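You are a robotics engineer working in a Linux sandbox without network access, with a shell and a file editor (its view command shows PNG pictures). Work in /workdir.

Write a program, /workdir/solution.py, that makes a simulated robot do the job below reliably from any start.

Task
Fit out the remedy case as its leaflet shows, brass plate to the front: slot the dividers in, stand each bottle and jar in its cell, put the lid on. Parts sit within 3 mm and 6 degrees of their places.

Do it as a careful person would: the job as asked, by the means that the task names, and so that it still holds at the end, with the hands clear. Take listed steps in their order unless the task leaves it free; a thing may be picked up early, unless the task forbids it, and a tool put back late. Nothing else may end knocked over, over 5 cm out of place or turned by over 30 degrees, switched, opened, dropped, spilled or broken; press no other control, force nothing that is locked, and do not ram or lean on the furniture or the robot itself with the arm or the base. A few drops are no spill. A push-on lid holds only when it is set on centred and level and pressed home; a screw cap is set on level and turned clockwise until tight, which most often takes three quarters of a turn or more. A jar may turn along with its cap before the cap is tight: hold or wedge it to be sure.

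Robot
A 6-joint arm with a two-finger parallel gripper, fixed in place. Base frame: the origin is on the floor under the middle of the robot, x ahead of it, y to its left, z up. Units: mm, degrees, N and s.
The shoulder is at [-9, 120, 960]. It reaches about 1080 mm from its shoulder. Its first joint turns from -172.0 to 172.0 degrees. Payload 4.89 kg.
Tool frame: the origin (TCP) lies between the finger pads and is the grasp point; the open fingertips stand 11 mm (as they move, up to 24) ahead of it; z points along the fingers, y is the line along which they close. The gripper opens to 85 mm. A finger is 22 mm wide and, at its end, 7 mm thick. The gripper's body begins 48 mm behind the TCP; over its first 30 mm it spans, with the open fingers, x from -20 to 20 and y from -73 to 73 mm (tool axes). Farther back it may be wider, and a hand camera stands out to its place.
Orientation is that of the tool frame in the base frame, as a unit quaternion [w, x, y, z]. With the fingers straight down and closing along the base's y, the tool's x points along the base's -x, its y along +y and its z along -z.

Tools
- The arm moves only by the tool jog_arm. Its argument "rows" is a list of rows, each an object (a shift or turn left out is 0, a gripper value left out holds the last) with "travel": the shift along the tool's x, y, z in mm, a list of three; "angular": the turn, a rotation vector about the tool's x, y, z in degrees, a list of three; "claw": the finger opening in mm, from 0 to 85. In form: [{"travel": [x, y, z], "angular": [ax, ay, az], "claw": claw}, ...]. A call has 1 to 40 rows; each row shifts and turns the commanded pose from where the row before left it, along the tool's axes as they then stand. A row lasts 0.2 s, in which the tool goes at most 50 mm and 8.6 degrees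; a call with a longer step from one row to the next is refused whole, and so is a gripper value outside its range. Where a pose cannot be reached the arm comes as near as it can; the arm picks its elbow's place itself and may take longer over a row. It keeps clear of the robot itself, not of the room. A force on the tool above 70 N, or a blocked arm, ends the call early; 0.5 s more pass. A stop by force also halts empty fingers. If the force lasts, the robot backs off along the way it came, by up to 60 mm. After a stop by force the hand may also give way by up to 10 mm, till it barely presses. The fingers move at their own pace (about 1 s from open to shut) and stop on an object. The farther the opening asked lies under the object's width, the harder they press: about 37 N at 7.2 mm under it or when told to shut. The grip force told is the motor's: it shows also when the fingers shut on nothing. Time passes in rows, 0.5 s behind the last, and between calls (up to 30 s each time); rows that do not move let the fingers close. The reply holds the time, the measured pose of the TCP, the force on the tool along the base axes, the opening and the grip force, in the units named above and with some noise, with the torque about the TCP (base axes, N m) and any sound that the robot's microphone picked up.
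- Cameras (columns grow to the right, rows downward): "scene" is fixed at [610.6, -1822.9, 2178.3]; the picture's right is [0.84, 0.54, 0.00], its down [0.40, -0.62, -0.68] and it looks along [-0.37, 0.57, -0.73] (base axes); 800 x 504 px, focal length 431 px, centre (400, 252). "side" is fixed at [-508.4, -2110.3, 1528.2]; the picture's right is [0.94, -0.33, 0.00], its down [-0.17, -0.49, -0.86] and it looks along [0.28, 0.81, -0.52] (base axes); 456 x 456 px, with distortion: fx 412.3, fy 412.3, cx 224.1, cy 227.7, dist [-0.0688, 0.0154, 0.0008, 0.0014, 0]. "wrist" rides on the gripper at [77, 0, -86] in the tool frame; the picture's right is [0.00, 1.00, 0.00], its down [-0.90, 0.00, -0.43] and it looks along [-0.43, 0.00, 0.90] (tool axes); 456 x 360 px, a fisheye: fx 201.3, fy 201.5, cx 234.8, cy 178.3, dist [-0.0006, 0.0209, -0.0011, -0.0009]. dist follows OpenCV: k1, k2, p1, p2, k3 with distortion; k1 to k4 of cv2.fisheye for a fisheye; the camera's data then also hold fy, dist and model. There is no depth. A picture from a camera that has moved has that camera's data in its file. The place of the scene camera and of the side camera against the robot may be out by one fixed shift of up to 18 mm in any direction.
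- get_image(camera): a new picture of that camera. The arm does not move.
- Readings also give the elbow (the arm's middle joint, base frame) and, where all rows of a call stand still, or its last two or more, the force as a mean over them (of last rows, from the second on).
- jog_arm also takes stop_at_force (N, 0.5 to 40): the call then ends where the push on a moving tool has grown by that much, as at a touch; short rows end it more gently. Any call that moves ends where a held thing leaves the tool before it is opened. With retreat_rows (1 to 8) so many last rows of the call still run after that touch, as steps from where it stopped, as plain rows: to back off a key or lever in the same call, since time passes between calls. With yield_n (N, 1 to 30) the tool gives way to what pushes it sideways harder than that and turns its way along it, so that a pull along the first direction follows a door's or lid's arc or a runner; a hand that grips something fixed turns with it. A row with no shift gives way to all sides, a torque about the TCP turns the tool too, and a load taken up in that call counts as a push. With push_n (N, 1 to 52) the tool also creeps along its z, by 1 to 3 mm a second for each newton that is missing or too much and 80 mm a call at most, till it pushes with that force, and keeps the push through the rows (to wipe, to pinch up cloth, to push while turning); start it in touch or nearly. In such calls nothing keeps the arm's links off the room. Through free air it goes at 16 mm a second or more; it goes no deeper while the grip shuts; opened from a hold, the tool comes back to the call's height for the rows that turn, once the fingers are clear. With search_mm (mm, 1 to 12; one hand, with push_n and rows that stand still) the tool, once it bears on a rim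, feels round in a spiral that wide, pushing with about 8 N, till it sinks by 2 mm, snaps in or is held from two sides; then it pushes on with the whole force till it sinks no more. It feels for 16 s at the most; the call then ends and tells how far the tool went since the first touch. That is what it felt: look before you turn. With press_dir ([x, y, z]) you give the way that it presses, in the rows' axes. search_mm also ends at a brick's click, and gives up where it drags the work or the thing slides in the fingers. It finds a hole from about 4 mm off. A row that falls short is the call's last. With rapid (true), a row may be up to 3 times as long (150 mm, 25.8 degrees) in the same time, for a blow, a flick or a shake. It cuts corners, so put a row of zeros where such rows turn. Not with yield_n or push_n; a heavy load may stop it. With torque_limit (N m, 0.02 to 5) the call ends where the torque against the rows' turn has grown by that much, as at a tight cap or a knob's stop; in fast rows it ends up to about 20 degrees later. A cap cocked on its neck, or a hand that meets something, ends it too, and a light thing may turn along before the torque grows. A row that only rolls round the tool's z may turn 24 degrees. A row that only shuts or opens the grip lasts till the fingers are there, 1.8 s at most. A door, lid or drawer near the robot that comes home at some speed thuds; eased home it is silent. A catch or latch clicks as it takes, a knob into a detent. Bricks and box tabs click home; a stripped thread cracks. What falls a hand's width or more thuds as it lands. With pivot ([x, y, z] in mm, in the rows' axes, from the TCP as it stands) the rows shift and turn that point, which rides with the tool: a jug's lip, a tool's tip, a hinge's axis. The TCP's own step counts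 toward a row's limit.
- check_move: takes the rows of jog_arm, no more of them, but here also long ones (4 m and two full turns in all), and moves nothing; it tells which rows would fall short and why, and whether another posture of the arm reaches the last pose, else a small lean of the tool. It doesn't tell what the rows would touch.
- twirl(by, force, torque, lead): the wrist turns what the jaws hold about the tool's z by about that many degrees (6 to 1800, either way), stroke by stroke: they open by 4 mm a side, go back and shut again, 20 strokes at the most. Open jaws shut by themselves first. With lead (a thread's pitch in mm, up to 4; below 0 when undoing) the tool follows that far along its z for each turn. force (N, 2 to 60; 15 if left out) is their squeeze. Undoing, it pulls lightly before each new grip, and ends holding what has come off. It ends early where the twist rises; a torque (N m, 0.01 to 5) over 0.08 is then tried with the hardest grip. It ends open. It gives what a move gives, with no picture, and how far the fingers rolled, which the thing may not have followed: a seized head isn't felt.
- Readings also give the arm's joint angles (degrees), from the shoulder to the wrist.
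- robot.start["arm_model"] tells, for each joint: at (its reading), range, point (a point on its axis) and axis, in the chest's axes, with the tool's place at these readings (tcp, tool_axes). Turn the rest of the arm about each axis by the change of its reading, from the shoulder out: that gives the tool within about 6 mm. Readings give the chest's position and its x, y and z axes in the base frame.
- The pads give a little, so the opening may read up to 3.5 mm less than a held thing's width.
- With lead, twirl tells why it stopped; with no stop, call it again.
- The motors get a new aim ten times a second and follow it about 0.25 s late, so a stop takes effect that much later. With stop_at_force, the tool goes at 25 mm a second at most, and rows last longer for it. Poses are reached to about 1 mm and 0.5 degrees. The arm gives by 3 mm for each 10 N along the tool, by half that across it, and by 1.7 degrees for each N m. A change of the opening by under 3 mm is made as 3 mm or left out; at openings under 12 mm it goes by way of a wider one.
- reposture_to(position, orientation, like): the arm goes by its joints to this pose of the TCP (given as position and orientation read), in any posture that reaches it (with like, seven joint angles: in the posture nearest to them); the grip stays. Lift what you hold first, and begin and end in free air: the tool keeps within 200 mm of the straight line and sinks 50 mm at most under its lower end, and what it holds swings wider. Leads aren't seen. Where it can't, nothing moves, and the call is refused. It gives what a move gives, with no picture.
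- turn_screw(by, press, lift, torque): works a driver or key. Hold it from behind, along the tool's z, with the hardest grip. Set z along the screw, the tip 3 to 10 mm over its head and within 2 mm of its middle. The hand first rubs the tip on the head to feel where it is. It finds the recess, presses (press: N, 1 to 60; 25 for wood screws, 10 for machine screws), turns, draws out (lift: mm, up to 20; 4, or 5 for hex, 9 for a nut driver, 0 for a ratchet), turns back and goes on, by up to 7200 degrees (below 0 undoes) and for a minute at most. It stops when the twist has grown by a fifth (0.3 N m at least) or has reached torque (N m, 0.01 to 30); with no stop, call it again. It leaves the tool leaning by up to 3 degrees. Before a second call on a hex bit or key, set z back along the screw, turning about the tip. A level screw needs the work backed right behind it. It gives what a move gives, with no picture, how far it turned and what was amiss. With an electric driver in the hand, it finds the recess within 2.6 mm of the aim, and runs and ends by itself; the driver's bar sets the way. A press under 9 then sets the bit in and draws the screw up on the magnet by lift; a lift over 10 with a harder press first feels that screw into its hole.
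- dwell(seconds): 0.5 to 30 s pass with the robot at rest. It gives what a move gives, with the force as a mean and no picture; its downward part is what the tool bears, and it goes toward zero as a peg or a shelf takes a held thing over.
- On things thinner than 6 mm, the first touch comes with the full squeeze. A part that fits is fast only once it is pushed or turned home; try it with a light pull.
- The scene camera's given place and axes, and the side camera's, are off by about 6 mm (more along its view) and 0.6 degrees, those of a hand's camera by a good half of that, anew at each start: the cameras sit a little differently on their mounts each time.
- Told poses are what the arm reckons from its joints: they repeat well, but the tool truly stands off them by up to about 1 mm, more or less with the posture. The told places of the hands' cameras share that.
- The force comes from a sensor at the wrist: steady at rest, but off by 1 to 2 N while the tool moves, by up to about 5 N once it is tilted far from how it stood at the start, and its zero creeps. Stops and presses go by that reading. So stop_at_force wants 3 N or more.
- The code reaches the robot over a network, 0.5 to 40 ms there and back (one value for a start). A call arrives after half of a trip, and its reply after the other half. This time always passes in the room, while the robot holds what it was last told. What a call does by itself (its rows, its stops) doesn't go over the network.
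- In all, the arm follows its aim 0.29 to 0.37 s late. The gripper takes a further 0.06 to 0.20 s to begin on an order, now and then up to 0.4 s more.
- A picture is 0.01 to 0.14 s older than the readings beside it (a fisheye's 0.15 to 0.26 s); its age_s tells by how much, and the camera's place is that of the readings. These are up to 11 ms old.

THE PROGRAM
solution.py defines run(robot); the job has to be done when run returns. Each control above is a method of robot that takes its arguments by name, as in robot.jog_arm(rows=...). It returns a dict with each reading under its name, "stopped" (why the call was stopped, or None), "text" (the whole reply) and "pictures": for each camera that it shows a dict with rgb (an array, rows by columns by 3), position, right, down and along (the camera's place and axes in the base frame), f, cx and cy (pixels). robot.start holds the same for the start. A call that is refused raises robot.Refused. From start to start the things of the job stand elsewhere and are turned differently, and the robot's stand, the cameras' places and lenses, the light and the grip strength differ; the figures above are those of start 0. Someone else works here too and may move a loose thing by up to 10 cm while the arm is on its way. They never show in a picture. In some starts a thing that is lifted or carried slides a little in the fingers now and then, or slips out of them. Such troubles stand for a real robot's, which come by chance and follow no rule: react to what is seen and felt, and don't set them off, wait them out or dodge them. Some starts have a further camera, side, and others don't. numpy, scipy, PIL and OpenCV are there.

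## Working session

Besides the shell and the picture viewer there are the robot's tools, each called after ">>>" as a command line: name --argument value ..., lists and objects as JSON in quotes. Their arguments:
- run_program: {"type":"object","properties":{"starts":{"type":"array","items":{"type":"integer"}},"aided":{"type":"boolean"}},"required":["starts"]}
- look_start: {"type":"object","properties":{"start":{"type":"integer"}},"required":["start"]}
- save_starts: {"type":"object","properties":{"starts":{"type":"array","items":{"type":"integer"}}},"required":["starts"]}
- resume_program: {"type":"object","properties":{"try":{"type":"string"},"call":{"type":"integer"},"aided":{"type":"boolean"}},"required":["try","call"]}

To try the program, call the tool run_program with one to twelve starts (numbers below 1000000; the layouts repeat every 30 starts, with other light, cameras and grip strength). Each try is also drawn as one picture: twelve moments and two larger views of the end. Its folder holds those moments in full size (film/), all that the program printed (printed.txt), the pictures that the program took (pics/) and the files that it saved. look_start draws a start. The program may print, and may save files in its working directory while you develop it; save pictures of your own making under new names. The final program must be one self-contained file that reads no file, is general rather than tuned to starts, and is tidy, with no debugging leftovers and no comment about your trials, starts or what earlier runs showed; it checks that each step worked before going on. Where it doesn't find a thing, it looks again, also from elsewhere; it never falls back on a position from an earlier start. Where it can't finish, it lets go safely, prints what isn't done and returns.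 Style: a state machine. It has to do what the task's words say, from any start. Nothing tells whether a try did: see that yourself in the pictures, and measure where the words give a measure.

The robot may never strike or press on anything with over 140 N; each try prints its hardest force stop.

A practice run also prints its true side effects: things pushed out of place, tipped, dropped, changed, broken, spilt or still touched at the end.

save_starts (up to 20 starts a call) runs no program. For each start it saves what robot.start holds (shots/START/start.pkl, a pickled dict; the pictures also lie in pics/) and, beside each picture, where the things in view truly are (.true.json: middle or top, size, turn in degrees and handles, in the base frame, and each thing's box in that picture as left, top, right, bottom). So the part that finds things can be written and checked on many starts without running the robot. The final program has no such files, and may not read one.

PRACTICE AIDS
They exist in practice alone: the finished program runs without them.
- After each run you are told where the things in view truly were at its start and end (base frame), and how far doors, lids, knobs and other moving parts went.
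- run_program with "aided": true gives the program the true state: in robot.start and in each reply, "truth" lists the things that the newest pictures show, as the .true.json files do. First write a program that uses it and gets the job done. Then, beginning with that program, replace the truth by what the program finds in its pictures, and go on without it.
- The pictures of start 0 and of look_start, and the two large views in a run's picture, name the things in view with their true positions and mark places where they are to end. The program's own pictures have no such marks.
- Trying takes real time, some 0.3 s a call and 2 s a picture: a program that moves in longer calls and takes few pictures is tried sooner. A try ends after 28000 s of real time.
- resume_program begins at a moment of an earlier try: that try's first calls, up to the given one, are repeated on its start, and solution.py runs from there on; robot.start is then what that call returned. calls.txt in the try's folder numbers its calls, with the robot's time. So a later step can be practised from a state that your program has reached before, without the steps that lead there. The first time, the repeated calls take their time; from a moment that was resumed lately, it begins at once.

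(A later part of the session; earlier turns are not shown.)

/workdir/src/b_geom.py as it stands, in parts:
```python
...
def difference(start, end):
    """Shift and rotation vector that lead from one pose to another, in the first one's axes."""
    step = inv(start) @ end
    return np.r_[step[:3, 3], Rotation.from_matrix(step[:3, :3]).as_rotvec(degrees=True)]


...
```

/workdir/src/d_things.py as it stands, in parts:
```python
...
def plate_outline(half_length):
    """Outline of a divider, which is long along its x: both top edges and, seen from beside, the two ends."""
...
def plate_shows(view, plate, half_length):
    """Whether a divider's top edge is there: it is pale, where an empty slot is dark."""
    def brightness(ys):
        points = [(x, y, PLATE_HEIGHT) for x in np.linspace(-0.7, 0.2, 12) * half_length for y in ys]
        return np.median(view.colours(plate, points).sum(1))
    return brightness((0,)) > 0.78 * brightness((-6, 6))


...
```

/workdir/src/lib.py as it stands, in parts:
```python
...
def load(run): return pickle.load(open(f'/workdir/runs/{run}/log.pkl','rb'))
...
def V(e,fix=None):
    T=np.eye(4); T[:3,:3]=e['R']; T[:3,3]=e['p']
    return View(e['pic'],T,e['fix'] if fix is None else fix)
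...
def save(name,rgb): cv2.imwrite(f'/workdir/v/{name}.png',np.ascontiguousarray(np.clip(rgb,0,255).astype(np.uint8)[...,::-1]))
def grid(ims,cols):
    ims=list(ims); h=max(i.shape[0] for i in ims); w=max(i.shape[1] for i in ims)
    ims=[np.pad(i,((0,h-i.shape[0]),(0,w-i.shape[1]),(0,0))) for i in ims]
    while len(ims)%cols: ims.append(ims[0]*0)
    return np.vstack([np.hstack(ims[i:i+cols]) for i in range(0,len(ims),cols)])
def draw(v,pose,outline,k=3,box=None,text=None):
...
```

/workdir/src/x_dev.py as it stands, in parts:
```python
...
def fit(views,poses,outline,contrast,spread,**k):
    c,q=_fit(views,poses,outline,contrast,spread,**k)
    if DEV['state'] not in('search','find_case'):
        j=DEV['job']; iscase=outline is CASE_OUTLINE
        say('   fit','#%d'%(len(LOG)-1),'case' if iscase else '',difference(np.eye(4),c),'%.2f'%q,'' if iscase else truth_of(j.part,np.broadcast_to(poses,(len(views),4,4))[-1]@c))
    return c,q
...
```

>>> run_program --starts '[34,64,69,73,76,66,65,60,61,62,67,79]' --aided true

```text
start 34: the program ran to its end; ended at 829 s after 742 calls; force stops 0; side effects: none; picture: runs/017_start34/film.png
truly, at the start (base frame, mm): short divider middle [954.0, 218.0, 775.0], turned -104.0 degrees; short divider middle [944.0, 179.0, 775.0], turned -104.0 degrees; short divider middle [934.0, 140.0, 775.0], turned -104.0 degrees; short divider middle [925.0, 101.0, 775.0], turned -104.0 degrees; long divider middle [1029.0, 137.0, 775.0], turned -104.0 degrees; hawthorn tincture bottle middle [694.0, -202.0, 791.0], turned -104.0 degrees; valerian tincture bottle middle [795.0, 212.0, 791.0], turned 37.0 degrees; arnica tincture bottle middle [711.0, -343.0, 791.0], turned -106.0 degrees; thyme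 tincture bottle middle [830.0, 94.0, 791.0], turned -104.0 degrees; yarrow tincture bottle middle [656.0, -378.0, 791.0], turned -104.0 degrees; corked violet jar middle [819.0, 297.0, 792.0], turned -118.0 degrees; corked marigold jar middle [724.0, -395.0, 792.0], turned -104.0 degrees; corked sage jar middle [692.0, -275.0, 792.0], turned 132.0 degrees; corked rose jar middle [778.0, 133.0, 792.0], turned -104.0 degrees; corked linden jar middle [755.0, -248.0, 792.0], turned -104.0 degrees; case lid middle [870.0, -344.0, 796.0], turned -104.0 degrees
truly, at the end (base frame, mm): short divider middle [857.0, -15.0, 782.0], turned -103.0 degrees; short divider middle [840.0, -93.0, 782.0], turned -103.0 degrees; short divider middle [830.0, -132.0, 782.0], turned -103.0 degrees; long divider middle [844.0, -74.0, 782.0], turned -103.0 degrees; hawthorn tincture bottle middle [881.0, 0.0, 801.0], turned -104.0 degrees; valerian tincture bottle middle [872.0, -40.0, 801.0], turned 37.0 degrees; arnica tincture bottle middle [864.0, -79.0, 801.0], turned -106.0 degrees; thyme tincture bottle middle [855.0, -117.0, 801.0], turned -104.0 degrees; yarrow tincture bottle middle [845.0, -157.0, 801.0], turned -104.0 degrees; corked violet jar middle [842.0, 9.0, 802.0], turned -117.0 degrees; corked marigold jar middle [834.0, -31.0, 802.0], turned -108.0 degrees; corked sage jar middle [825.0, -69.0, 802.0], turned 132.0 degrees; corked rose jar middle [817.0, -107.0, 802.0], turned -105.0 degrees; corked linden jar middle [807.0, -148.0, 802.0], turned -104.0 degrees; case lid middle [844.0, -73.0, 844.0], turned -103.0 degrees; remedy case middle [844.0, -74.0, 780.0], turned -103.0 degrees
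long divider: it did not go in
long divider: it did not go in
long divider: it did not go in
The case is fitted out and its lid is on.

start 64: the program ran to its end; ended at 296 s after 318 calls; force stops 0; side effects: none; picture: runs/017_start64/film.png
truly, at the start (base frame, mm): short divider middle [954.0, 218.0, 775.0], turned -104.0 degrees; short divider middle [944.0, 179.0, 775.0], turned -104.0 degrees; short divider middle [934.0, 140.0, 775.0], turned -104.0 degrees; short divider middle [925.0, 101.0, 775.0], turned -104.0 degrees; long divider middle [1029.0, 137.0, 775.0], turned -104.0 degrees; hawthorn tincture bottle middle [694.0, -202.0, 791.0], turned -104.0 degrees; valerian tincture bottle middle [795.0, 212.0, 791.0], turned 37.0 degrees; arnica tincture bottle middle [711.0, -343.0, 791.0], turned -106.0 degrees; thyme tincture bottle middle [830.0, 94.0, 791.0], turned -104.0 degrees; yarrow tincture bottle middle [656.0, -378.0, 791.0], turned -104.0 degrees; corked violet jar middle [819.0, 297.0, 792.0], turned -118.0 degrees; corked marigold jar middle [724.0, -395.0, 792.0], turned -104.0 degrees; corked sage jar middle [692.0, -274.0, 792.0], turned 132.0 degrees; corked rose jar middle [778.0, 133.0, 792.0], turned -104.0 degrees; corked linden jar middle [755.0, -248.0, 792.0], turned -104.0 degrees; case lid middle [870.0, -344.0, 796.0], turned -104.0 degrees
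truly, at the end (base frame, mm): short divider middle [958.0, 238.0, 764.0], turned 76.0 degrees; short divider middle [838.0, -94.0, 782.0], turned -104.0 degrees; short divider middle [828.0, -133.0, 782.0], turned -104.0 degrees; long divider middle [1029.0, 137.0, 775.0], turned -104.0 degrees; hawthorn tincture bottle middle [694.0, -202.0, 791.0], turned -104.0 degrees; valerian tincture bottle middle [795.0, 212.0, 791.0], turned 37.0 degrees; arnica tincture bottle middle [711.0, -343.0, 791.0], turned -106.0 degrees; thyme tincture bottle middle [830.0, 94.0, 791.0], turned -104.0 degrees; yarrow tincture bottle middle [656.0, -378.0, 791.0], turned -104.0 degrees; corked violet jar middle [819.0, 297.0, 792.0], turned -118.0 degrees; corked marigold jar middle [724.0, -395.0, 792.0], turned -104.0 degrees; corked sage jar middle [692.0, -274.0, 792.0], turned 132.0 degrees; corked rose jar middle [778.0, 133.0, 792.0], turned -104.0 degrees; corked linden jar middle [755.0, -248.0, 792.0], turned -104.0 degrees; case lid middle [870.0, -344.0, 796.0], turned -104.0 degrees; cream work board middle [845.0, -74.0, 753.0], turned -104.0 degrees
short divider 4: the part slipped out of the fingers
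short divider 4: it is not where it was
short divider 4: it is not where it was
short divider 4: it is not where it was
short divider 4: it is not where it was
short divider 4: it is not where it was
short divider 4: it is not where it was
short divider 4: it is not where it was
short divider 4: it is not where it was
Not done: short divider 4, long divider, hawthorn bottle, valerian bottle, arnica bottle, thyme bottle, yarrow bottle, violet jar, marigold jar, sage jar, rose jar, linden jar, lid

start 69: the program ran to its end; ended at 725 s after 661 calls; force stops 0; side effects: none; picture: runs/017_start69/film.png
truly, at the start (base frame, mm): short divider middle [942.0, 146.0, 775.0], turned -105.0 degrees; short divider middle [932.0, 107.0, 775.0], turned -105.0 degrees; short divider middle [922.0, 68.0, 775.0], turned -105.0 degrees; short divider middle [912.0, 30.0, 775.0], turned -105.0 degrees; long divider middle [1017.0, 64.0, 775.0], turned -105.0 degrees; hawthorn tincture bottle middle [677.0, -271.0, 791.0], turned -105.0 degrees; valerian tincture bottle middle [787.0, 125.0, 791.0], turned -105.0 degrees; arnica tincture bottle middle [715.0, -404.0, 791.0], turned -105.0 degrees; thyme tincture bottle middle [817.0, 24.0, 791.0], turned -105.0 degrees; yarrow tincture bottle middle [636.0, -446.0, 791.0], turned -105.0 degrees; corked violet jar middle [820.0, 181.0, 792.0], turned 76.0 degrees; corked marigold jar middle [704.0, -464.0, 792.0], turned -105.0 degrees; corked sage jar middle [667.0, -330.0, 792.0], turned -105.0 degrees; corked rose jar middle [765.0, 63.0, 792.0], turned -105.0 degrees; corked linden jar middle [737.0, -317.0, 792.0], turned -105.0 degrees; case lid middle [851.0, -415.0, 796.0], turned -105.0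 degrees
truly, at the end (base frame, mm): short divider middle [819.0, -163.0, 782.0], turned -106.0 degrees; long divider middle [825.0, -144.0, 782.0], turned -106.0 degrees; hawthorn tincture bottle middle [865.0, -72.0, 801.0], turned -105.0 degrees; valerian tincture bottle middle [855.0, -110.0, 801.0], turned -105.0 degrees; arnica tincture bottle middle [844.0, -149.0, 801.0], turned -105.0 degrees; thyme tincture bottle middle [834.0, -188.0, 801.0], turned -101.0 degrees; yarrow tincture bottle middle [823.0, -226.0, 801.0], turned -100.0 degrees; corked marigold jar middle [816.0, -99.0, 802.0], turned -102.0 degrees; corked sage jar middle [807.0, -138.0, 802.0], turned -105.0 degrees; corked rose jar middle [795.0, -177.0, 802.0], turned -105.0 degrees; corked linden jar middle [785.0, -215.0, 802.0], turned -105.0 degrees; case lid middle [825.0, -144.0, 844.0], turned -106.0 degrees; remedy case middle [825.0, -144.0, 780.0], turned -106.0 degrees; cream work board middle [829.0, -145.0, 753.0], turned -105.0 degrees; remedy case leaflet middle [1103.0, -288.0, 873.0], turned -109.0 degrees
short divider 1: it did not go in
The case is fitted out and its lid is on.

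start 73: the program ran to its end; ended at 696 s after 651 calls; force stops 0; side effects: none; picture: runs/017_start73/film.png
truly, at the start (base frame, mm): short divider middle [838.0, 456.0, 775.0], turned -86.0 degrees; short divider middle [841.0, 416.0, 775.0], turned -86.0 degrees; short divider middle [844.0, 376.0, 775.0], turned -86.0 degrees; short divider middle [847.0, 336.0, 775.0], turned -86.0 degrees; long divider middle [935.0, 403.0, 775.0], turned -86.0 degrees; hawthorn tincture bottle middle [724.0, -24.0, 791.0], turned -86.0 degrees; valerian tincture bottle middle [698.0, 385.0, 791.0], turned -86.0 degrees; arnica tincture bottle middle [803.0, -139.0, 791.0], turned -86.0 degrees; thyme tincture bottle middle [760.0, 299.0, 791.0], turned -86.0 degrees; yarrow tincture bottle middle [743.0, -204.0, 791.0], turned -86.0 degrees; corked violet jar middle [691.0, 475.0, 792.0], turned -86.0 degrees; corked marigold jar middle [816.0, -215.0, 792.0], turned 71.0 degrees; corked sage jar middle [734.0, -84.0, 792.0], turned -86.0 degrees; corked rose jar middle [680.0, 330.0, 792.0], turned 128.0 degrees; corked linden jar middle [796.0, -49.0, 792.0], turned -86.0 degrees; case lid middle [936.0, -104.0, 796.0], turned -86.0 degrees
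truly, at the end (base frame, mm): long divider middle [825.0, 143.0, 782.0], turned -86.0 degrees; hawthorn tincture bottle middle [841.0, 224.0, 801.0], turned -86.0 degrees; arnica tincture bottle middle [844.0, 146.0, 801.0], turned -86.0 degrees; thyme tincture bottle middle [848.0, 105.0, 801.0], turned -85.0 degrees; yarrow tincture bottle middle [850.0, 65.0, 801.0], turned -86.0 degrees; corked violet jar middle [800.0, 222.0, 802.0], turned -86.0 degrees; corked marigold jar middle [802.0, 183.0, 802.0], turned 70.0 degrees; corked sage jar middle [806.0, 143.0, 802.0], turned -85.0 degrees; corked rose jar middle [808.0, 101.0, 802.0], turned 128.0 degrees; corked linden jar middle [810.0, 62.0, 802.0], turned -86.0 degrees; case lid middle [826.0, 143.0, 844.0], turned -86.0 degrees; remedy case middle [825.0, 144.0, 780.0], turned -86.0 degrees; cream work board middle [827.0, 144.0, 753.0], turned -86.0 degrees; remedy case leaflet middle [1173.0, 148.0, 873.0], turned -83.0 degrees
The case is fitted out and its lid is on.

start 76: the program ran to its end; ended at 239 s after 226 calls; force stops 0; side effects: none; picture: runs/017_start76/film.png
truly, at the start (base frame, mm): short divider middle [809.0, 471.0, 775.0], turned -84.0 degrees; short divider middle [814.0, 431.0, 775.0], turned -84.0 degrees; short divider middle [818.0, 391.0, 775.0], turned -84.0 degrees; short divider middle [823.0, 351.0, 775.0], turned -84.0 degrees; long divider middle [908.0, 422.0, 775.0], turned -84.0 degrees; hawthorn tincture bottle middle [713.0, -13.0, 791.0], turned -84.0 degrees; valerian tincture bottle middle [672.0, 395.0, 791.0], turned -84.0 degrees; arnica tincture bottle middle [796.0, -125.0, 791.0], turned -84.0 degrees; thyme tincture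 bottle middle [737.0, 312.0, 791.0], turned -84.0 degrees; yarrow tincture bottle middle [738.0, -191.0, 791.0], turned -84.0 degrees; corked violet jar middle [658.0, 452.0, 792.0], turned 144.0 degrees; corked marigold jar middle [808.0, -184.0, 792.0], turned -84.0 degrees; corked sage jar middle [725.0, -72.0, 792.0], turned -84.0 degrees; corked rose jar middle [674.0, 330.0, 792.0], turned -84.0 degrees; corked linden jar middle [786.0, -35.0, 792.0], turned -84.0 degrees; case lid middle [927.0, -84.0, 796.0], turned -84.0 degrees
truly, at the end (base frame, mm): short divider middle [809.0, 471.0, 775.0], turned -84.0 degrees; short divider middle [814.0, 431.0, 775.0], turned -84.0 degrees; short divider middle [951.0, 202.0, 754.0], turned -172.0 degrees; short divider middle [814.0, 98.0, 782.0], turned -84.0 degrees; long divider middle [908.0, 422.0, 775.0], turned -84.0 degrees; hawthorn tincture bottle middle [713.0, -13.0, 791.0], turned -84.0 degrees; valerian tincture bottle middle [672.0, 395.0, 791.0], turned -84.0 degrees; arnica tincture bottle middle [796.0, -125.0, 791.0], turned -84.0 degrees; thyme tincture bottle middle [737.0, 312.0, 791.0], turned -84.0 degrees; yarrow tincture bottle middle [738.0, -191.0, 791.0], turned -84.0 degrees; corked violet jar middle [658.0, 452.0, 792.0], turned 144.0 degrees; corked marigold jar middle [808.0, -184.0, 792.0], turned -84.0 degrees; corked sage jar middle [725.0, -72.0, 792.0], turned -84.0 degrees; corked rose jar middle [674.0, 330.0, 792.0], turned -84.0 degrees; corked linden jar middle [786.0, -35.0, 792.0], turned -84.0 degrees; case lid middle [927.0, -84.0, 796.0], turned -84.0 degrees
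short divider 2: it did not go in
short divider 2: the part slipped out of the fingers
short divider 2: it is not where it was
short divider 2: it is not where it was
short divider 2: it is not where it was
short divider 2: it is not where it was
short divider 2: it is not where it was
short divider 2: it is not where it was
short divider 2: it is not where it was
short divider 2: it is not where it was
Not done: short divider 2, short divider 3, short divider 4, long divider, hawthorn bottle, valerian bottle, arnica bottle, thyme bottle, yarrow bottle, violet jar, marigold jar, sage jar, rose jar, linden jar, lid

start 66: the program ran to its end; ended at 811 s after 695 calls; force stops 0; side effects: none; picture: runs/017_start66/film.png
truly, at the start (base frame, mm): short divider middle [875.0, 229.0, 775.0], turned -100.0 degrees; short divider middle [868.0, 189.0, 775.0], turned -100.0 degrees; short divider middle [861.0, 150.0, 775.0], turned -100.0 degrees; short divider middle [854.0, 110.0, 775.0], turned -100.0 degrees; long divider middle [956.0, 153.0, 775.0], turned -100.0 degrees; hawthorn tincture bottle middle [645.0, -208.0, 791.0], turned -100.0 degrees; valerian tincture bottle middle [722.0, 195.0, 791.0], turned -100.0 degrees; arnica tincture bottle middle [693.0, -338.0, 791.0], turned -100.0 degrees; thyme tincture bottle middle [760.0, 97.0, 791.0], turned -100.0 degrees; yarrow tincture bottle middle [618.0, -386.0, 791.0], turned -100.0 degrees; corked violet jar middle [754.0, 280.0, 792.0], turned -178.0 degrees; corked marigold jar middle [671.0, -400.0, 792.0], turned -104.0 degrees; corked sage jar middle [639.0, -268.0, 792.0], turned -100.0 degrees; corked rose jar middle [706.0, 132.0, 792.0], turned -100.0 degrees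; corked linden jar middle [718.0, -239.0, 792.0], turned 153.0 degrees; case lid middle [830.0, -337.0, 796.0], turned -100.0 degrees
truly, at the end (base frame, mm): long divider middle [784.0, -70.0, 782.0], turned -101.0 degrees; hawthorn tincture bottle middle [819.0, 6.0, 801.0], turned -100.0 degrees; valerian tincture bottle middle [813.0, -33.0, 801.0], turned -101.0 degrees; arnica tincture bottle middle [804.0, -73.0, 801.0], turned -100.0 degrees; thyme tincture bottle middle [796.0, -112.0, 801.0], turned -98.0 degrees; yarrow tincture bottle middle [788.0, -152.0, 801.0], turned -96.0 degrees; corked violet jar middle [781.0, 14.0, 802.0], turned -178.0 degrees; corked marigold jar middle [773.0, -25.0, 802.0], turned -104.0 degrees; corked sage jar middle [765.0, -65.0, 802.0], turned -100.0 degrees; corked rose jar middle [757.0, -104.0, 802.0], turned -100.0 degrees; corked linden jar middle [749.0, -143.0, 802.0], turned 153.0 degrees; case lid middle [785.0, -69.0, 844.0], turned -101.0 degrees; remedy case middle [784.0, -69.0, 780.0], turned -100.0 degrees; cream work board middle [786.0, -71.0, 753.0], turned -100.0 degrees; remedy case leaflet middle [1098.0, -120.0, 873.0], turned -98.0 degrees
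short divider 2: it is not where it was
short divider 2: it is not where it was
short divider 4: it did not go in
long divider: it did not go in
The case is fitted out and its lid is on.

start 65: the program ran to its end; ended at 198 s after 181 calls; force stops 0; side effects: none; picture: runs/017_start65/film.png
truly, at the start (base frame, mm): short divider middle [810.0, 262.0, 775.0], turned -96.0 degrees; short divider middle [806.0, 223.0, 775.0], turned -96.0 degrees; short divider middle [801.0, 183.0, 775.0], turned -96.0 degrees; short divider middle [796.0, 143.0, 775.0], turned -96.0 degrees; long divider middle [896.0, 192.0, 775.0], turned -96.0 degrees; hawthorn tincture bottle middle [608.0, -188.0, 791.0], turned -96.0 degrees; valerian tincture bottle middle [659.0, 219.0, 791.0], turned -96.0 degrees; arnica tincture bottle middle [685.0, -308.0, 791.0], turned -97.0 degrees; thyme tincture bottle middle [711.0, 139.0, 791.0], turned 144.0 degrees; yarrow tincture bottle middle [593.0, -367.0, 791.0], turned -96.0 degrees; corked violet jar middle [669.0, 308.0, 792.0], turned -96.0 degrees; corked marigold jar middle [653.0, -390.0, 792.0], turned 47.0 degrees; corked sage jar middle [606.0, -248.0, 792.0], turned -96.0 degrees; corked rose jar middle [647.0, 155.0, 792.0], turned -96.0 degrees; corked linden jar middle [680.0, -241.0, 792.0], turned 70.0 degrees; case lid middle [801.0, -305.0, 796.0], turned -96.0 degrees
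truly, at the end (base frame, mm): short divider middle [810.0, 262.0, 775.0], turned -96.0 degrees; short divider middle [806.0, 223.0, 775.0], turned -96.0 degrees; short divider middle [801.0, 183.0, 775.0], turned -96.0 degrees; short divider middle [796.0, 143.0, 775.0], turned -96.0 degrees; long divider middle [896.0, 192.0, 775.0], turned -96.0 degrees; hawthorn tincture bottle middle [608.0, -188.0, 791.0], turned -96.0 degrees; valerian tincture bottle middle [659.0, 219.0, 791.0], turned -96.0 degrees; arnica tincture bottle middle [685.0, -308.0, 791.0], turned -97.0 degrees; thyme tincture bottle middle [711.0, 139.0, 791.0], turned 144.0 degrees; yarrow tincture bottle middle [593.0, -367.0, 791.0], turned -96.0 degrees; corked violet jar middle [669.0, 308.0, 792.0], turned -96.0 degrees; corked marigold jar middle [653.0, -390.0, 792.0], turned 47.0 degrees; corked sage jar middle [606.0, -248.0, 792.0], turned -96.0 degrees; corked rose jar middle [647.0, 155.0, 792.0], turned -96.0 degrees; corked linden jar middle [680.0, -241.0, 792.0], turned 70.0 degrees; case lid middle [801.0, -305.0, 796.0], turned -96.0 degrees
short divider 1: it is not where it was
short divider 1: it is not where it was
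short divider 1: it is not where it was
short divider 1: it is not where it was
short divider 1: it is not where it was
short divider 1: it is not where it was
short divider 1: it is not where it was
short divider 1: it is not where it was
short divider 1: it is not where it was
Not done: short divider 1, short divider 2, short divider 3, short divider 4, long divider, hawthorn bottle, valerian bottle, arnica bottle, thyme bottle, yarrow bottle, violet jar, marigold jar, sage jar, rose jar, linden jar, lid

start 60: the program ran to its end; ended at 701 s after 629 calls; force stops 0; side effects: none; picture: runs/017_start60/film.png
truly, at the start (base frame, mm): short divider middle [760.0, 537.0, 775.0], turned -86.0 degrees; short divider middle [763.0, 498.0, 775.0], turned -86.0 degrees; short divider middle [766.0, 458.0, 775.0], turned -86.0 degrees; short divider middle [769.0, 418.0, 775.0], turned -86.0 degrees; long divider middle [857.0, 485.0, 775.0], turned -86.0 degrees; hawthorn tincture bottle middle [647.0, 57.0, 791.0], turned -86.0 degrees; valerian tincture bottle middle [602.0, 449.0, 791.0], turned -10.0 degrees; arnica tincture bottle middle [726.0, -57.0, 791.0], turned -86.0 degrees; thyme tincture bottle middle [682.0, 381.0, 791.0], turned -86.0 degrees; yarrow tincture bottle middle [666.0, -122.0, 791.0], turned -86.0 degrees; corked violet jar middle [613.0, 556.0, 792.0], turned -86.0 degrees; corked marigold jar middle [719.0, -109.0, 792.0], turned -168.0 degrees; corked sage jar middle [657.0, -2.0, 792.0], turned -86.0 degrees; corked rose jar middle [620.0, 401.0, 792.0], turned -86.0 degrees; corked linden jar middle [719.0, 33.0, 792.0], turned -86.0 degrees; case lid middle [859.0, -22.0, 796.0], turned -86.0 degrees
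truly, at the end (base frame, mm): short divider middle [747.0, 246.0, 782.0], turned -87.0 degrees; short divider middle [752.0, 166.0, 782.0], turned -86.0 degrees; long divider middle [748.0, 226.0, 782.0], turned -86.0 degrees; hawthorn tincture bottle middle [764.0, 307.0, 801.0], turned -85.0 degrees; valerian tincture bottle middle [766.0, 268.0, 801.0], turned 19.0 degrees; arnica tincture bottle middle [768.0, 226.0, 801.0], turned -115.0 degrees; thyme tincture bottle middle [770.0, 187.0, 801.0], turned -85.0 degrees; yarrow tincture bottle middle [773.0, 147.0, 801.0], turned -86.0 degrees; corked violet jar middle [722.0, 305.0, 802.0], turned -85.0 degrees; corked marigold jar middle [728.0, 265.0, 802.0], turned -168.0 degrees; corked sage jar middle [727.0, 226.0, 802.0], turned -86.0 degrees; corked rose jar middle [730.0, 186.0, 802.0], turned -86.0 degrees; corked linden jar middle [732.0, 145.0, 802.0], turned -85.0 degrees; case lid middle [749.0, 226.0, 844.0], turned -86.0 degrees; remedy case middle [748.0, 226.0, 780.0], turned -86.0 degrees; cream work board middle [749.0, 226.0, 753.0], turned -86.0 degrees
short divider 3: it is not where it was
The case is fitted out and its lid is on.

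start 61: the program ran to its end; ended at 256 s after 221 calls; force stops 0; side effects: none; picture: runs/017_start61/film.png
truly, at the start (base frame, mm): short divider middle [748.0, 346.0, 775.0], turned -94.0 degrees; short divider middle [745.0, 306.0, 775.0], turned -94.0 degrees; short divider middle [743.0, 267.0, 775.0], turned -94.0 degrees; short divider middle [740.0, 227.0, 775.0], turned -94.0 degrees; long divider middle [837.0, 281.0, 775.0], turned -94.0 degrees; hawthorn tincture bottle middle [568.0, -113.0, 791.0], turned -94.0 degrees; valerian tincture bottle middle [599.0, 296.0, 791.0], turned -94.0 degrees; arnica tincture bottle middle [648.0, -234.0, 791.0], turned 163.0 degrees; thyme tincture bottle middle [648.0, 202.0, 791.0], turned -94.0 degrees; yarrow tincture bottle middle [576.0, -276.0, 791.0], turned -8.0 degrees; corked violet jar middle [605.0, 385.0, 792.0], turned -94.0 degrees; corked marigold jar middle [632.0, -298.0, 792.0], turned -94.0 degrees; corked sage jar middle [569.0, -173.0, 792.0], turned -94.0 degrees; corked rose jar middle [590.0, 231.0, 792.0], turned -94.0 degrees; corked linden jar middle [636.0, -148.0, 792.0], turned -94.0 degrees; case lid middle [767.0, -221.0, 796.0], turned -94.0 degrees
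truly, at the end (base frame, mm): short divider middle [748.0, 346.0, 775.0], turned -94.0 degrees; short divider middle [745.0, 305.0, 775.0], turned -94.0 degrees; short divider middle [692.0, 19.0, 782.0], turned -94.0 degrees; short divider middle [689.0, -20.0, 782.0], turned -94.0 degrees; long divider middle [837.0, 281.0, 775.0], turned -94.0 degrees; hawthorn tincture bottle middle [568.0, -113.0, 791.0], turned -94.0 degrees; valerian tincture bottle middle [599.0, 296.0, 791.0], turned -94.0 degrees; arnica tincture bottle middle [648.0, -234.0, 791.0], turned 163.0 degrees; thyme tincture bottle middle [648.0, 202.0, 791.0], turned -94.0 degrees; yarrow tincture bottle middle [576.0, -276.0, 791.0], turned -8.0 degrees; corked violet jar middle [605.0, 385.0, 792.0], turned -94.0 degrees; corked marigold jar middle [632.0, -298.0, 792.0], turned -94.0 degrees; corked sage jar middle [569.0, -173.0, 792.0], turned -94.0 degrees; corked rose jar middle [590.0, 231.0, 792.0], turned -94.0 degrees; corked linden jar middle [636.0, -148.0, 792.0], turned -94.0 degrees; case lid middle [767.0, -221.0, 796.0], turned -94.0 degrees
short divider 3: the part slipped out of the fingers
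short divider 3: it is not where it was
short divider 3: it is not where it was
short divider 3: it is not where it was
short divider 3: it is not where it was
short divider 3: it is not where it was
short divider 3: it is not where it was
short divider 3: it is not where it was
short divider 3: it is not where it was
Not done: short divider 3, short divider 4, long divider, hawthorn bottle, valerian bottle, arnica bottle, thyme bottle, yarrow bottle, violet jar, marigold jar, sage jar, rose jar, linden jar, lid

start 62: the program ran to its end; ended at 701 s after 616 calls; force stops 0; side effects: none; picture: runs/017_start62/film.png
truly, at the start (base frame, mm): short divider middle [747.0, 302.0, 775.0], turned -98.0 degrees; short divider middle [742.0, 263.0, 775.0], turned -98.0 degrees; short divider middle [736.0, 223.0, 775.0], turned -98.0 degrees; short divider middle [731.0, 183.0, 775.0], turned -98.0 degrees; long divider middle [831.0, 231.0, 775.0], turned -98.0 degrees; hawthorn tincture bottle middle [518.0, -142.0, 791.0], turned -14.0 degrees; valerian tincture bottle middle [595.0, 262.0, 791.0], turned -98.0 degrees; arnica tincture bottle middle [589.0, -272.0, 791.0], turned -98.0 degrees; thyme tincture bottle middle [638.0, 166.0, 791.0], turned -98.0 degrees; yarrow tincture bottle middle [517.0, -323.0, 791.0], turned -98.0 degrees; corked violet jar middle [607.0, 351.0, 792.0], turned -98.0 degrees; corked marigold jar middle [586.0, -332.0, 792.0], turned -98.0 degrees; corked sage jar middle [533.0, -204.0, 792.0], turned -98.0 degrees; corked rose jar middle [582.0, 198.0, 792.0], turned -98.0 degrees; corked linden jar middle [590.0, -196.0, 792.0], turned 29.0 degrees; case lid middle [726.0, -265.0, 796.0], turned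 -98.0 degrees
truly, at the end (base frame, mm): short divider middle [677.0, 60.0, 782.0], turned -98.0 degrees; short divider middle [672.0, 20.0, 782.0], turned -98.0 degrees; short divider middle [661.0, -59.0, 782.0], turned -97.0 degrees; long divider middle [669.0, 0.0, 782.0], turned -97.0 degrees; hawthorn tincture bottle middle [700.0, 77.0, 801.0], turned -15.0 degrees; valerian tincture bottle middle [694.0, 37.0, 801.0], turned -98.0 degrees; arnica tincture bottle middle [690.0, -2.0, 801.0], turned -98.0 degrees; thyme tincture bottle middle [684.0, -41.0, 801.0], turned -98.0 degrees; yarrow tincture bottle middle [678.0, -82.0, 801.0], turned -98.0 degrees; corked violet jar middle [660.0, 81.0, 802.0], turned -98.0 degrees; corked marigold jar middle [655.0, 42.0, 802.0], turned -98.0 degrees; corked sage jar middle [650.0, 3.0, 802.0], turned -97.0 degrees; corked rose jar middle [644.0, -37.0, 802.0], turned -98.0 degrees; corked linden jar middle [640.0, -76.0, 802.0], turned 28.0 degrees; case lid middle [669.0, 0.0, 844.0], turned -98.0 degrees; remedy case middle [669.0, 0.0, 780.0], turned -97.0 degrees
The case is fitted out and its lid is on.

start 67: the program ran to its end; ended at 367 s after 352 calls; force stops 0; side effects: none; picture: runs/017_start67/film.png
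truly, at the start (base frame, mm): short divider middle [703.0, 460.0, 775.0], turned -82.0 degrees; short divider middle [709.0, 421.0, 775.0], turned -82.0 degrees; short divider middle [715.0, 381.0, 775.0], turned -82.0 degrees; short divider middle [721.0, 342.0, 775.0], turned -82.0 degrees; long divider middle [804.0, 415.0, 775.0], turned -82.0 degrees; hawthorn tincture bottle middle [623.0, -26.0, 791.0], turned -82.0 degrees; valerian tincture bottle middle [568.0, 380.0, 791.0], turned -82.0 degrees; arnica tincture bottle middle [710.0, -135.0, 791.0], turned -82.0 degrees; thyme tincture bottle middle [636.0, 299.0, 791.0], turned -82.0 degrees; yarrow tincture bottle middle [654.0, -204.0, 791.0], turned -82.0 degrees; corked violet jar middle [555.0, 469.0, 792.0], turned -82.0 degrees; corked marigold jar middle [707.0, -192.0, 792.0], turned 58.0 degrees; corked sage jar middle [637.0, -85.0, 792.0], turned -82.0 degrees; corked rose jar middle [573.0, 315.0, 792.0], turned -82.0 degrees; corked linden jar middle [707.0, -63.0, 792.0], turned -148.0 degrees; case lid middle [840.0, -91.0, 796.0], turned -82.0 degrees
truly, at the end (base frame, mm): short divider middle [704.0, 208.0, 782.0], turned -82.0 degrees; short divider middle [710.0, 168.0, 782.0], turned -82.0 degrees; short divider middle [716.0, 128.0, 782.0], turned -82.0 degrees; short divider middle [722.0, 90.0, 782.0], turned -82.0 degrees; long divider middle [795.0, 416.0, 786.0], turned -82.0 degrees; hawthorn tincture bottle middle [623.0, -26.0, 791.0], turned -82.0 degrees; valerian tincture bottle middle [568.0, 380.0, 791.0], turned -82.0 degrees; arnica tincture bottle middle [710.0, -135.0, 791.0], turned -82.0 degrees; thyme tincture bottle middle [636.0, 299.0, 791.0],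 turned -82.0 degrees; yarrow tincture bottle middle [654.0, -204.0, 791.0], turned -82.0 degrees; corked violet jar middle [555.0, 469.0, 792.0], turned -82.0 degrees; corked marigold jar middle [707.0, -192.0, 792.0], turned 58.0 degrees; corked sage jar middle [637.0, -85.0, 792.0], turned -82.0 degrees; corked rose jar middle [573.0, 315.0, 792.0], turned -82.0 degrees; corked linden jar middle [707.0, -63.0, 792.0], turned -148.0 degrees; case lid middle [840.0, -91.0, 796.0], turned -82.0 degrees
short divider 1: it is not where it was
long divider: it did not go in
long divider: the part slipped out of the fingers
long divider: it is not where it was
long divider: it is not where it was
long divider: it is not where it was
long divider: it is not where it was
long divider: it is not where it was
long divider: it is not where it was
long divider: it is not where it was
long divider: it is not where it was
Not done: long divider, hawthorn bottle, valerian bottle, arnica bottle, thyme bottle, yarrow bottle, violet jar, marigold jar, sage jar, rose jar, linden jar, lid

start 79: the program ran to its end; ended at 706 s after 626 calls; force stops 0; side effects: none; picture: runs/017_start79/film.png
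truly, at the start (base frame, mm): short divider middle [755.0, 290.0, 775.0], turned -96.0 degrees; short divider middle [751.0, 250.0, 775.0], turned -96.0 degrees; short divider middle [746.0, 210.0, 775.0], turned -96.0 degrees; short divider middle [742.0, 171.0, 775.0], turned -96.0 degrees; long divider middle [841.0, 220.0, 775.0], turned -96.0 degrees; hawthorn tincture bottle middle [554.0, -160.0, 791.0], turned -96.0 degrees; valerian tincture bottle middle [625.0, 252.0, 791.0], turned 45.0 degrees; arnica tincture bottle middle [610.0, -288.0, 791.0], turned -96.0 degrees; thyme tincture bottle middle [649.0, 151.0, 791.0], turned -96.0 degrees; yarrow tincture bottle middle [539.0, -340.0, 791.0], turned -96.0 degrees; corked violet jar middle [615.0, 336.0, 792.0], turned -96.0 degrees; corked marigold jar middle [608.0, -348.0, 792.0], turned -96.0 degrees; corked sage jar middle [552.0, -221.0, 792.0], turned -96.0 degrees; corked rose jar middle [592.0, 182.0, 792.0], turned -96.0 degrees; corked linden jar middle [620.0, -198.0, 792.0], turned -96.0 degrees; case lid middle [759.0, -291.0, 796.0], turned -82.0 degrees
truly, at the end (base frame, mm): short divider middle [686.0, 6.0, 782.0], turned -96.0 degrees; short divider middle [679.0, -74.0, 782.0], turned -95.0 degrees; long divider middle [684.0, -14.0, 782.0], turned -95.0 degrees; hawthorn tincture bottle middle [711.0, 65.0, 801.0], turned -98.0 degrees; valerian tincture bottle middle [709.0, 25.0, 801.0], turned 45.0 degrees; thyme tincture bottle middle [700.0, -56.0, 801.0], turned -96.0 degrees; yarrow tincture bottle middle [697.0, -97.0, 801.0], turned -96.0 degrees; corked violet jar middle [673.0, 69.0, 802.0], turned -97.0 degrees; corked marigold jar middle [669.0, 28.0, 802.0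], turned -96.0 degrees; corked sage jar middle [666.0, -11.0, 802.0], turned -96.0 degrees; corked rose jar middle [661.0, -51.0, 802.0], turned -96.0 degrees; corked linden jar middle [656.0, -91.0, 802.0], turned -96.0 degrees; case lid middle [684.0, -14.0, 844.0], turned -96.0 degrees; remedy case middle [684.0, -14.0, 780.0], turned -96.0 degrees; cream work board middle [686.0, -14.0, 753.0], turned -96.0 degrees; remedy case leaflet middle [998.0, -90.0, 873.0], turned -100.0 degrees
The case is fitted out and its lid is on.
```

```bash
cd /workdir; python src/summ.py 017 | awk '{k=$0; sub(/^ *[0-9]+ /,"",k); print substr($0,1,150)}' | awk '/^==/{n=0} {n++; if(n<=11) print}'
```

```text
== 017_start34 end t 824.1
  22 locate short divider 2  fit #17 [ 0. -0.2 0. 0. 0. 0.7] 0.53 true [-2.8 -0.3 -1.1] tilt 0
  23 locate short divider 2  fit #18 [ 0. 0.4 0. 0. 0. -0. ] 0.93 true [-2.8 -0.7 -1.1] tilt 0
  24 locate short divider 2  fit #18 [ 0. -0.1 0. 0. 0. -0.5] 0.62 true [-2.8 -0.6 -1.1] tilt 0
  61 insert short divider 4 t 199.9    NOTOUCH 4.0 [ 1.  -0.8 -0.5] [ 3.8  0.4 -1.6]
  82 draw_out long divider t 272.9 <- touch 5.0 short of aim [0.1 0.6 6. ]
  86 regrip long divider t 281.8 <- 
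  89 insert long divider t 297.3    NOTOUCH 5.0 [-0.7 -1.4  1.4] [-1.3  1.   3.2]
  92 draw_out long divider t 318.0 <- touch 5.0 short of aim [-0.6 -2.4 38. ]
  99 draw_out long divider t 347.9 <- touch 5.0 short of aim [-0.7 -0.4 39.3] F
  103 regrip long divider t 356.7 <- 
== 017_start60 end t 695.5
  58 locate short divider 4  fit #31 [0. 1.3 0. 0. 0. 0.4] 0.66 true [-3.1 0.6 -1.4] tilt 0
  59 locate short divider 4  fit #32 [ 0. -0.4 0. 0. 0. 0.1] 0.78 true [-3.1 1. -1.4] tilt 0
  60 locate short divider 4  fit #32 [0. 0.1 0. 0. 0. 0.4] 0.67 true [-3.1 0.9 -1.4] tilt 0
  188 verify violet jar  fit #79 [ 0.6 -0.3 1.2 0. 0. 0. ] 0.56 true [-3.3 1.8 -2.6] tilt 0
  196 insert marigold jar  fit #82 [-1. -0.2 5.7 -0.6 0.1 0. ] 0.54 true [ 0.8 1.3 -4.3] tilt 0
  204 press marigold jar t 546.4 <- 
== 017_start61 end t 254.9
  43 pick short divider 3 t 139.5   ! Dropped t 145.8 in pick from pick [ 0.3  0.3 30.6]
  44 start_over short divider 3 t 145.8 <- 
  46 locate short divider 3  fit #24 [0. 1. 0. 0. 0. 0.1] 0.87 true [-1.1 -2.1 0.4] tilt 3
  50 locate short divider 3  fit #28 [0. 1.4 0. 0. 0. 0.1] 0.80 true [-0.9 -1.9 0.4] tilt 3
  54 locate short divider 3  fit #32 [ 0. 0.1 0. 0. 0. -0.3] 0.79 true [-0.8 0.3 0.4] tilt 3
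  55 locate short divider 3  fit #33 [ 0. 2.5 0. 0. 0. -0.9] 0.57 true [-0.8 -2.2 0.4] tilt 3
  59 locate short divider 3  fit #37 [0. 0.5 0. 0. 0. 0.1] 0.81 true [-1.2 -1.6 0.4] tilt 3
  63 locate short divider 3  fit #41 [0. 1.6 0. 0. 0. 0.1] 0.88 true [-1.1 -2.5 0.4] tilt 3
  67 locate short divider 3  fit #45 [0. 1.6 0. 0. 0. 0.1] 0.87 true [-0.9 -2. 0.4] tilt 3
  71 locate short divider 3  fit #49 [0. 1.6 0. 0. 0. 0.1] 0.77 true [-0.9 -2.5 0.4] tilt 3
== 017_start62 end t 696.3
== 017_start64 end t 295.5
  60 pick short divider 4 t 184.5   ! Dropped t 193.5 in pick from pick [-14.4  -3.1  94.4]
  61 start_over short divider 4 t 193.5 <- 
  63 locate short divider 4  fit #29 [ 0. -3.2 0. 0. 0. 0.3] 0.75 true [ -0.9 24. -10.9] tilt 124
  67 locate short divider 4  fit #33 [ 0. -2.9 0. 0. 0. 0.1] 0.81 true [ -1.6 24.4 -10.9] tilt 124
  71 locate short divider 4  fit #37 [ 0. -2.9 0. 0. 0. -0.2] 0.68 true [ -1.4 24.4 -10.9] tilt 124
  75 locate short divider 4  fit #41 [ 0. 2.3 0. 0. 0. -0.3] 0.31 true [ -1.1 4.5 -10.9] tilt 124
  79 locate short divider 4  fit #45 [0. 2.3 0. 0. 0. 0.8] 0.33 true [ -2. 4.7 -10.9] tilt 124
  83 locate short divider 4  fit #49 [ 0. -5.5 0. 0. 0. 0.4] 0.70 true [ -2.3 23.9 -10.9] tilt 124
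  87 locate short divider 4  fit #53 [ 0. -8.8 0. 0. 0. -1.4] 0.35 true [ -1.7 15.8 -10.9] tilt 124
  91 locate short divider 4  fit #57 [ 0. 5.6 0. 0. 0. -0.4] 0.32 true [ -0.6 1.7 -10.9] tilt 124
== 017_start65 end t 196.2
  57 give_up short divider 1 t 196.2 <- 
== 017_start66 end t 806.0
  71 draw_out short divider 4 t 243.9 <- touch 5.0 short of aim [-0.8 0.1 27.7] F
  75 regrip short divider 4 t 250.5 <- 
  99 draw_out long divider t 337.2 <- touch 5.0 short of aim [ 0.5 2.3 10.2]
  103 regrip long divider t 345.1 <- 
== 017_start67 end t 366.5
  85 draw_out long divider t 284.1 <- touch 4.0 short of aim [0.4 0.1 7.9] F
  89 regrip long divider t 291.8 <- 
  91 regrip long divider t 291.8   ! Dropped t 308.1 in regrip from pick [ -8.    0.3 100.4]
  92 start_over long divider t 308.1 <- 
  94 locate long divider t 310.0   ! MOVED long divider [795.  90. 859.] [  0. 326. -73.]
  95 locate long divider  fit #44 [0. 0.1 0. 0. 0. 0.1] 0.58 true [-2. -9. 9.4] tilt 0
  99 locate long divider  fit #48 [ 0. -1.1 0. 0. 0. -0.2] 0.72 true [-2.7 -9.8 9.4] tilt 0
  103 locate long divider  fit #52 [ 0. -1.2 0. 0. 0. -0.3] 0.67 true [-2.8 -9.7 9.4] tilt 0
  107 locate long divider  fit #56 [ 0. -1.1 0. 0. 0. -0.1] 0.62 true [-2.5 -9.7 9.4] tilt 0
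  111 locate long divider  fit #60 [ 0. -1.1 0. 0. 0. -0.4] 0.57 true [-2.7 -9.6 9.4] tilt 0
== 017_start69 end t 720.2
  12 insert short divider 1  fit #14 [-0.5 -0.3 0. 0. 0. 0. ] 0.80 true [-0.1 0.4 -7.2] tilt 7
  15 draw_out short divider 1 t 71.4 <- touch 5.0 short of aim [-2.5 1. 9.3] F
  19 regrip short divider 1 t 77.7 <- 
== 017_start73 end t 690.6
== 017_start76 end t 237.9
  31 draw_out short divider 2 t 123.9 <- touch 5.0 short of aim [-0.6 0.6 5.8] F
  32 draw_out short divider 2 t 123.9   ! Dropped t 130.0 in draw_out from pick [  54.2 -297.   104.4]
  33 start_over short divider 2 t 130.0 <- 
  64 give_up short divider 2 t 237.9 <- 
== 017_start79 end t 701.2
  29 insert short divider 2 t 100.3    NOTOUCH 5.0 [-0.2  0.2  0.9] [-3.  -2.   1.9]
```

```bash
cd /workdir/src; cat > t_a.py <<'E'
exec(open('lib.py').read())
ims=[]
for r in ('017_start65','017_start61','017_start64','017_start66','017_start60','017_start67'):
    L=load(r)
    idx=[i for i,e in enumerate(L[:-1]) if e['tag'].startswith('locate') and L[i+1]['tag'].startswith('search')]
    i=idx[0]; e=L[i]; v=V(e); pose=e['part']
    c,q=fit([v],pose,plate_outline(40.5),None,(0,3,0,0,0,1.5))
    print(r,i,e['tag'],L[i-1]['tag'],difference(np.eye(4),c),q,plate_shows(v,pose@c,40.5))
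    ims.append(draw(v,pose@c,plate_outline(40.5),k=3,box=(170,170),text=r))
save('a',grid(ims,3))
E
python t_a.py
```

```text
017_start65 13 locate short divider 1 locate short divider 1 [ 0.   -2.51  0.    0.    0.   -0.43] 0.6901053530494328 True
017_start61 24 locate short divider 3 locate short divider 3 [0.   0.95 0.   0.   0.   0.09] 0.8687255501294773 False
017_start64 29 locate short divider 4 locate short divider 4 [ 0.   -3.19  0.    0.    0.    0.32] 0.7545409006178784 False
017_start66 17 locate short divider 2 verify short divider 1 [ 0.    1.04  0.    0.    0.   -0.06] 0.7565050830748894 False
017_start60 22 locate short divider 3 verify short divider 2 [0.   3.71 0.   0.   0.   0.54] 0.6826333654967927 False
017_start67 12 locate short divider 1 search short divider 1 [0.   1.37 0.   0.   0.   0.56] 0.7476916643224845 False
```

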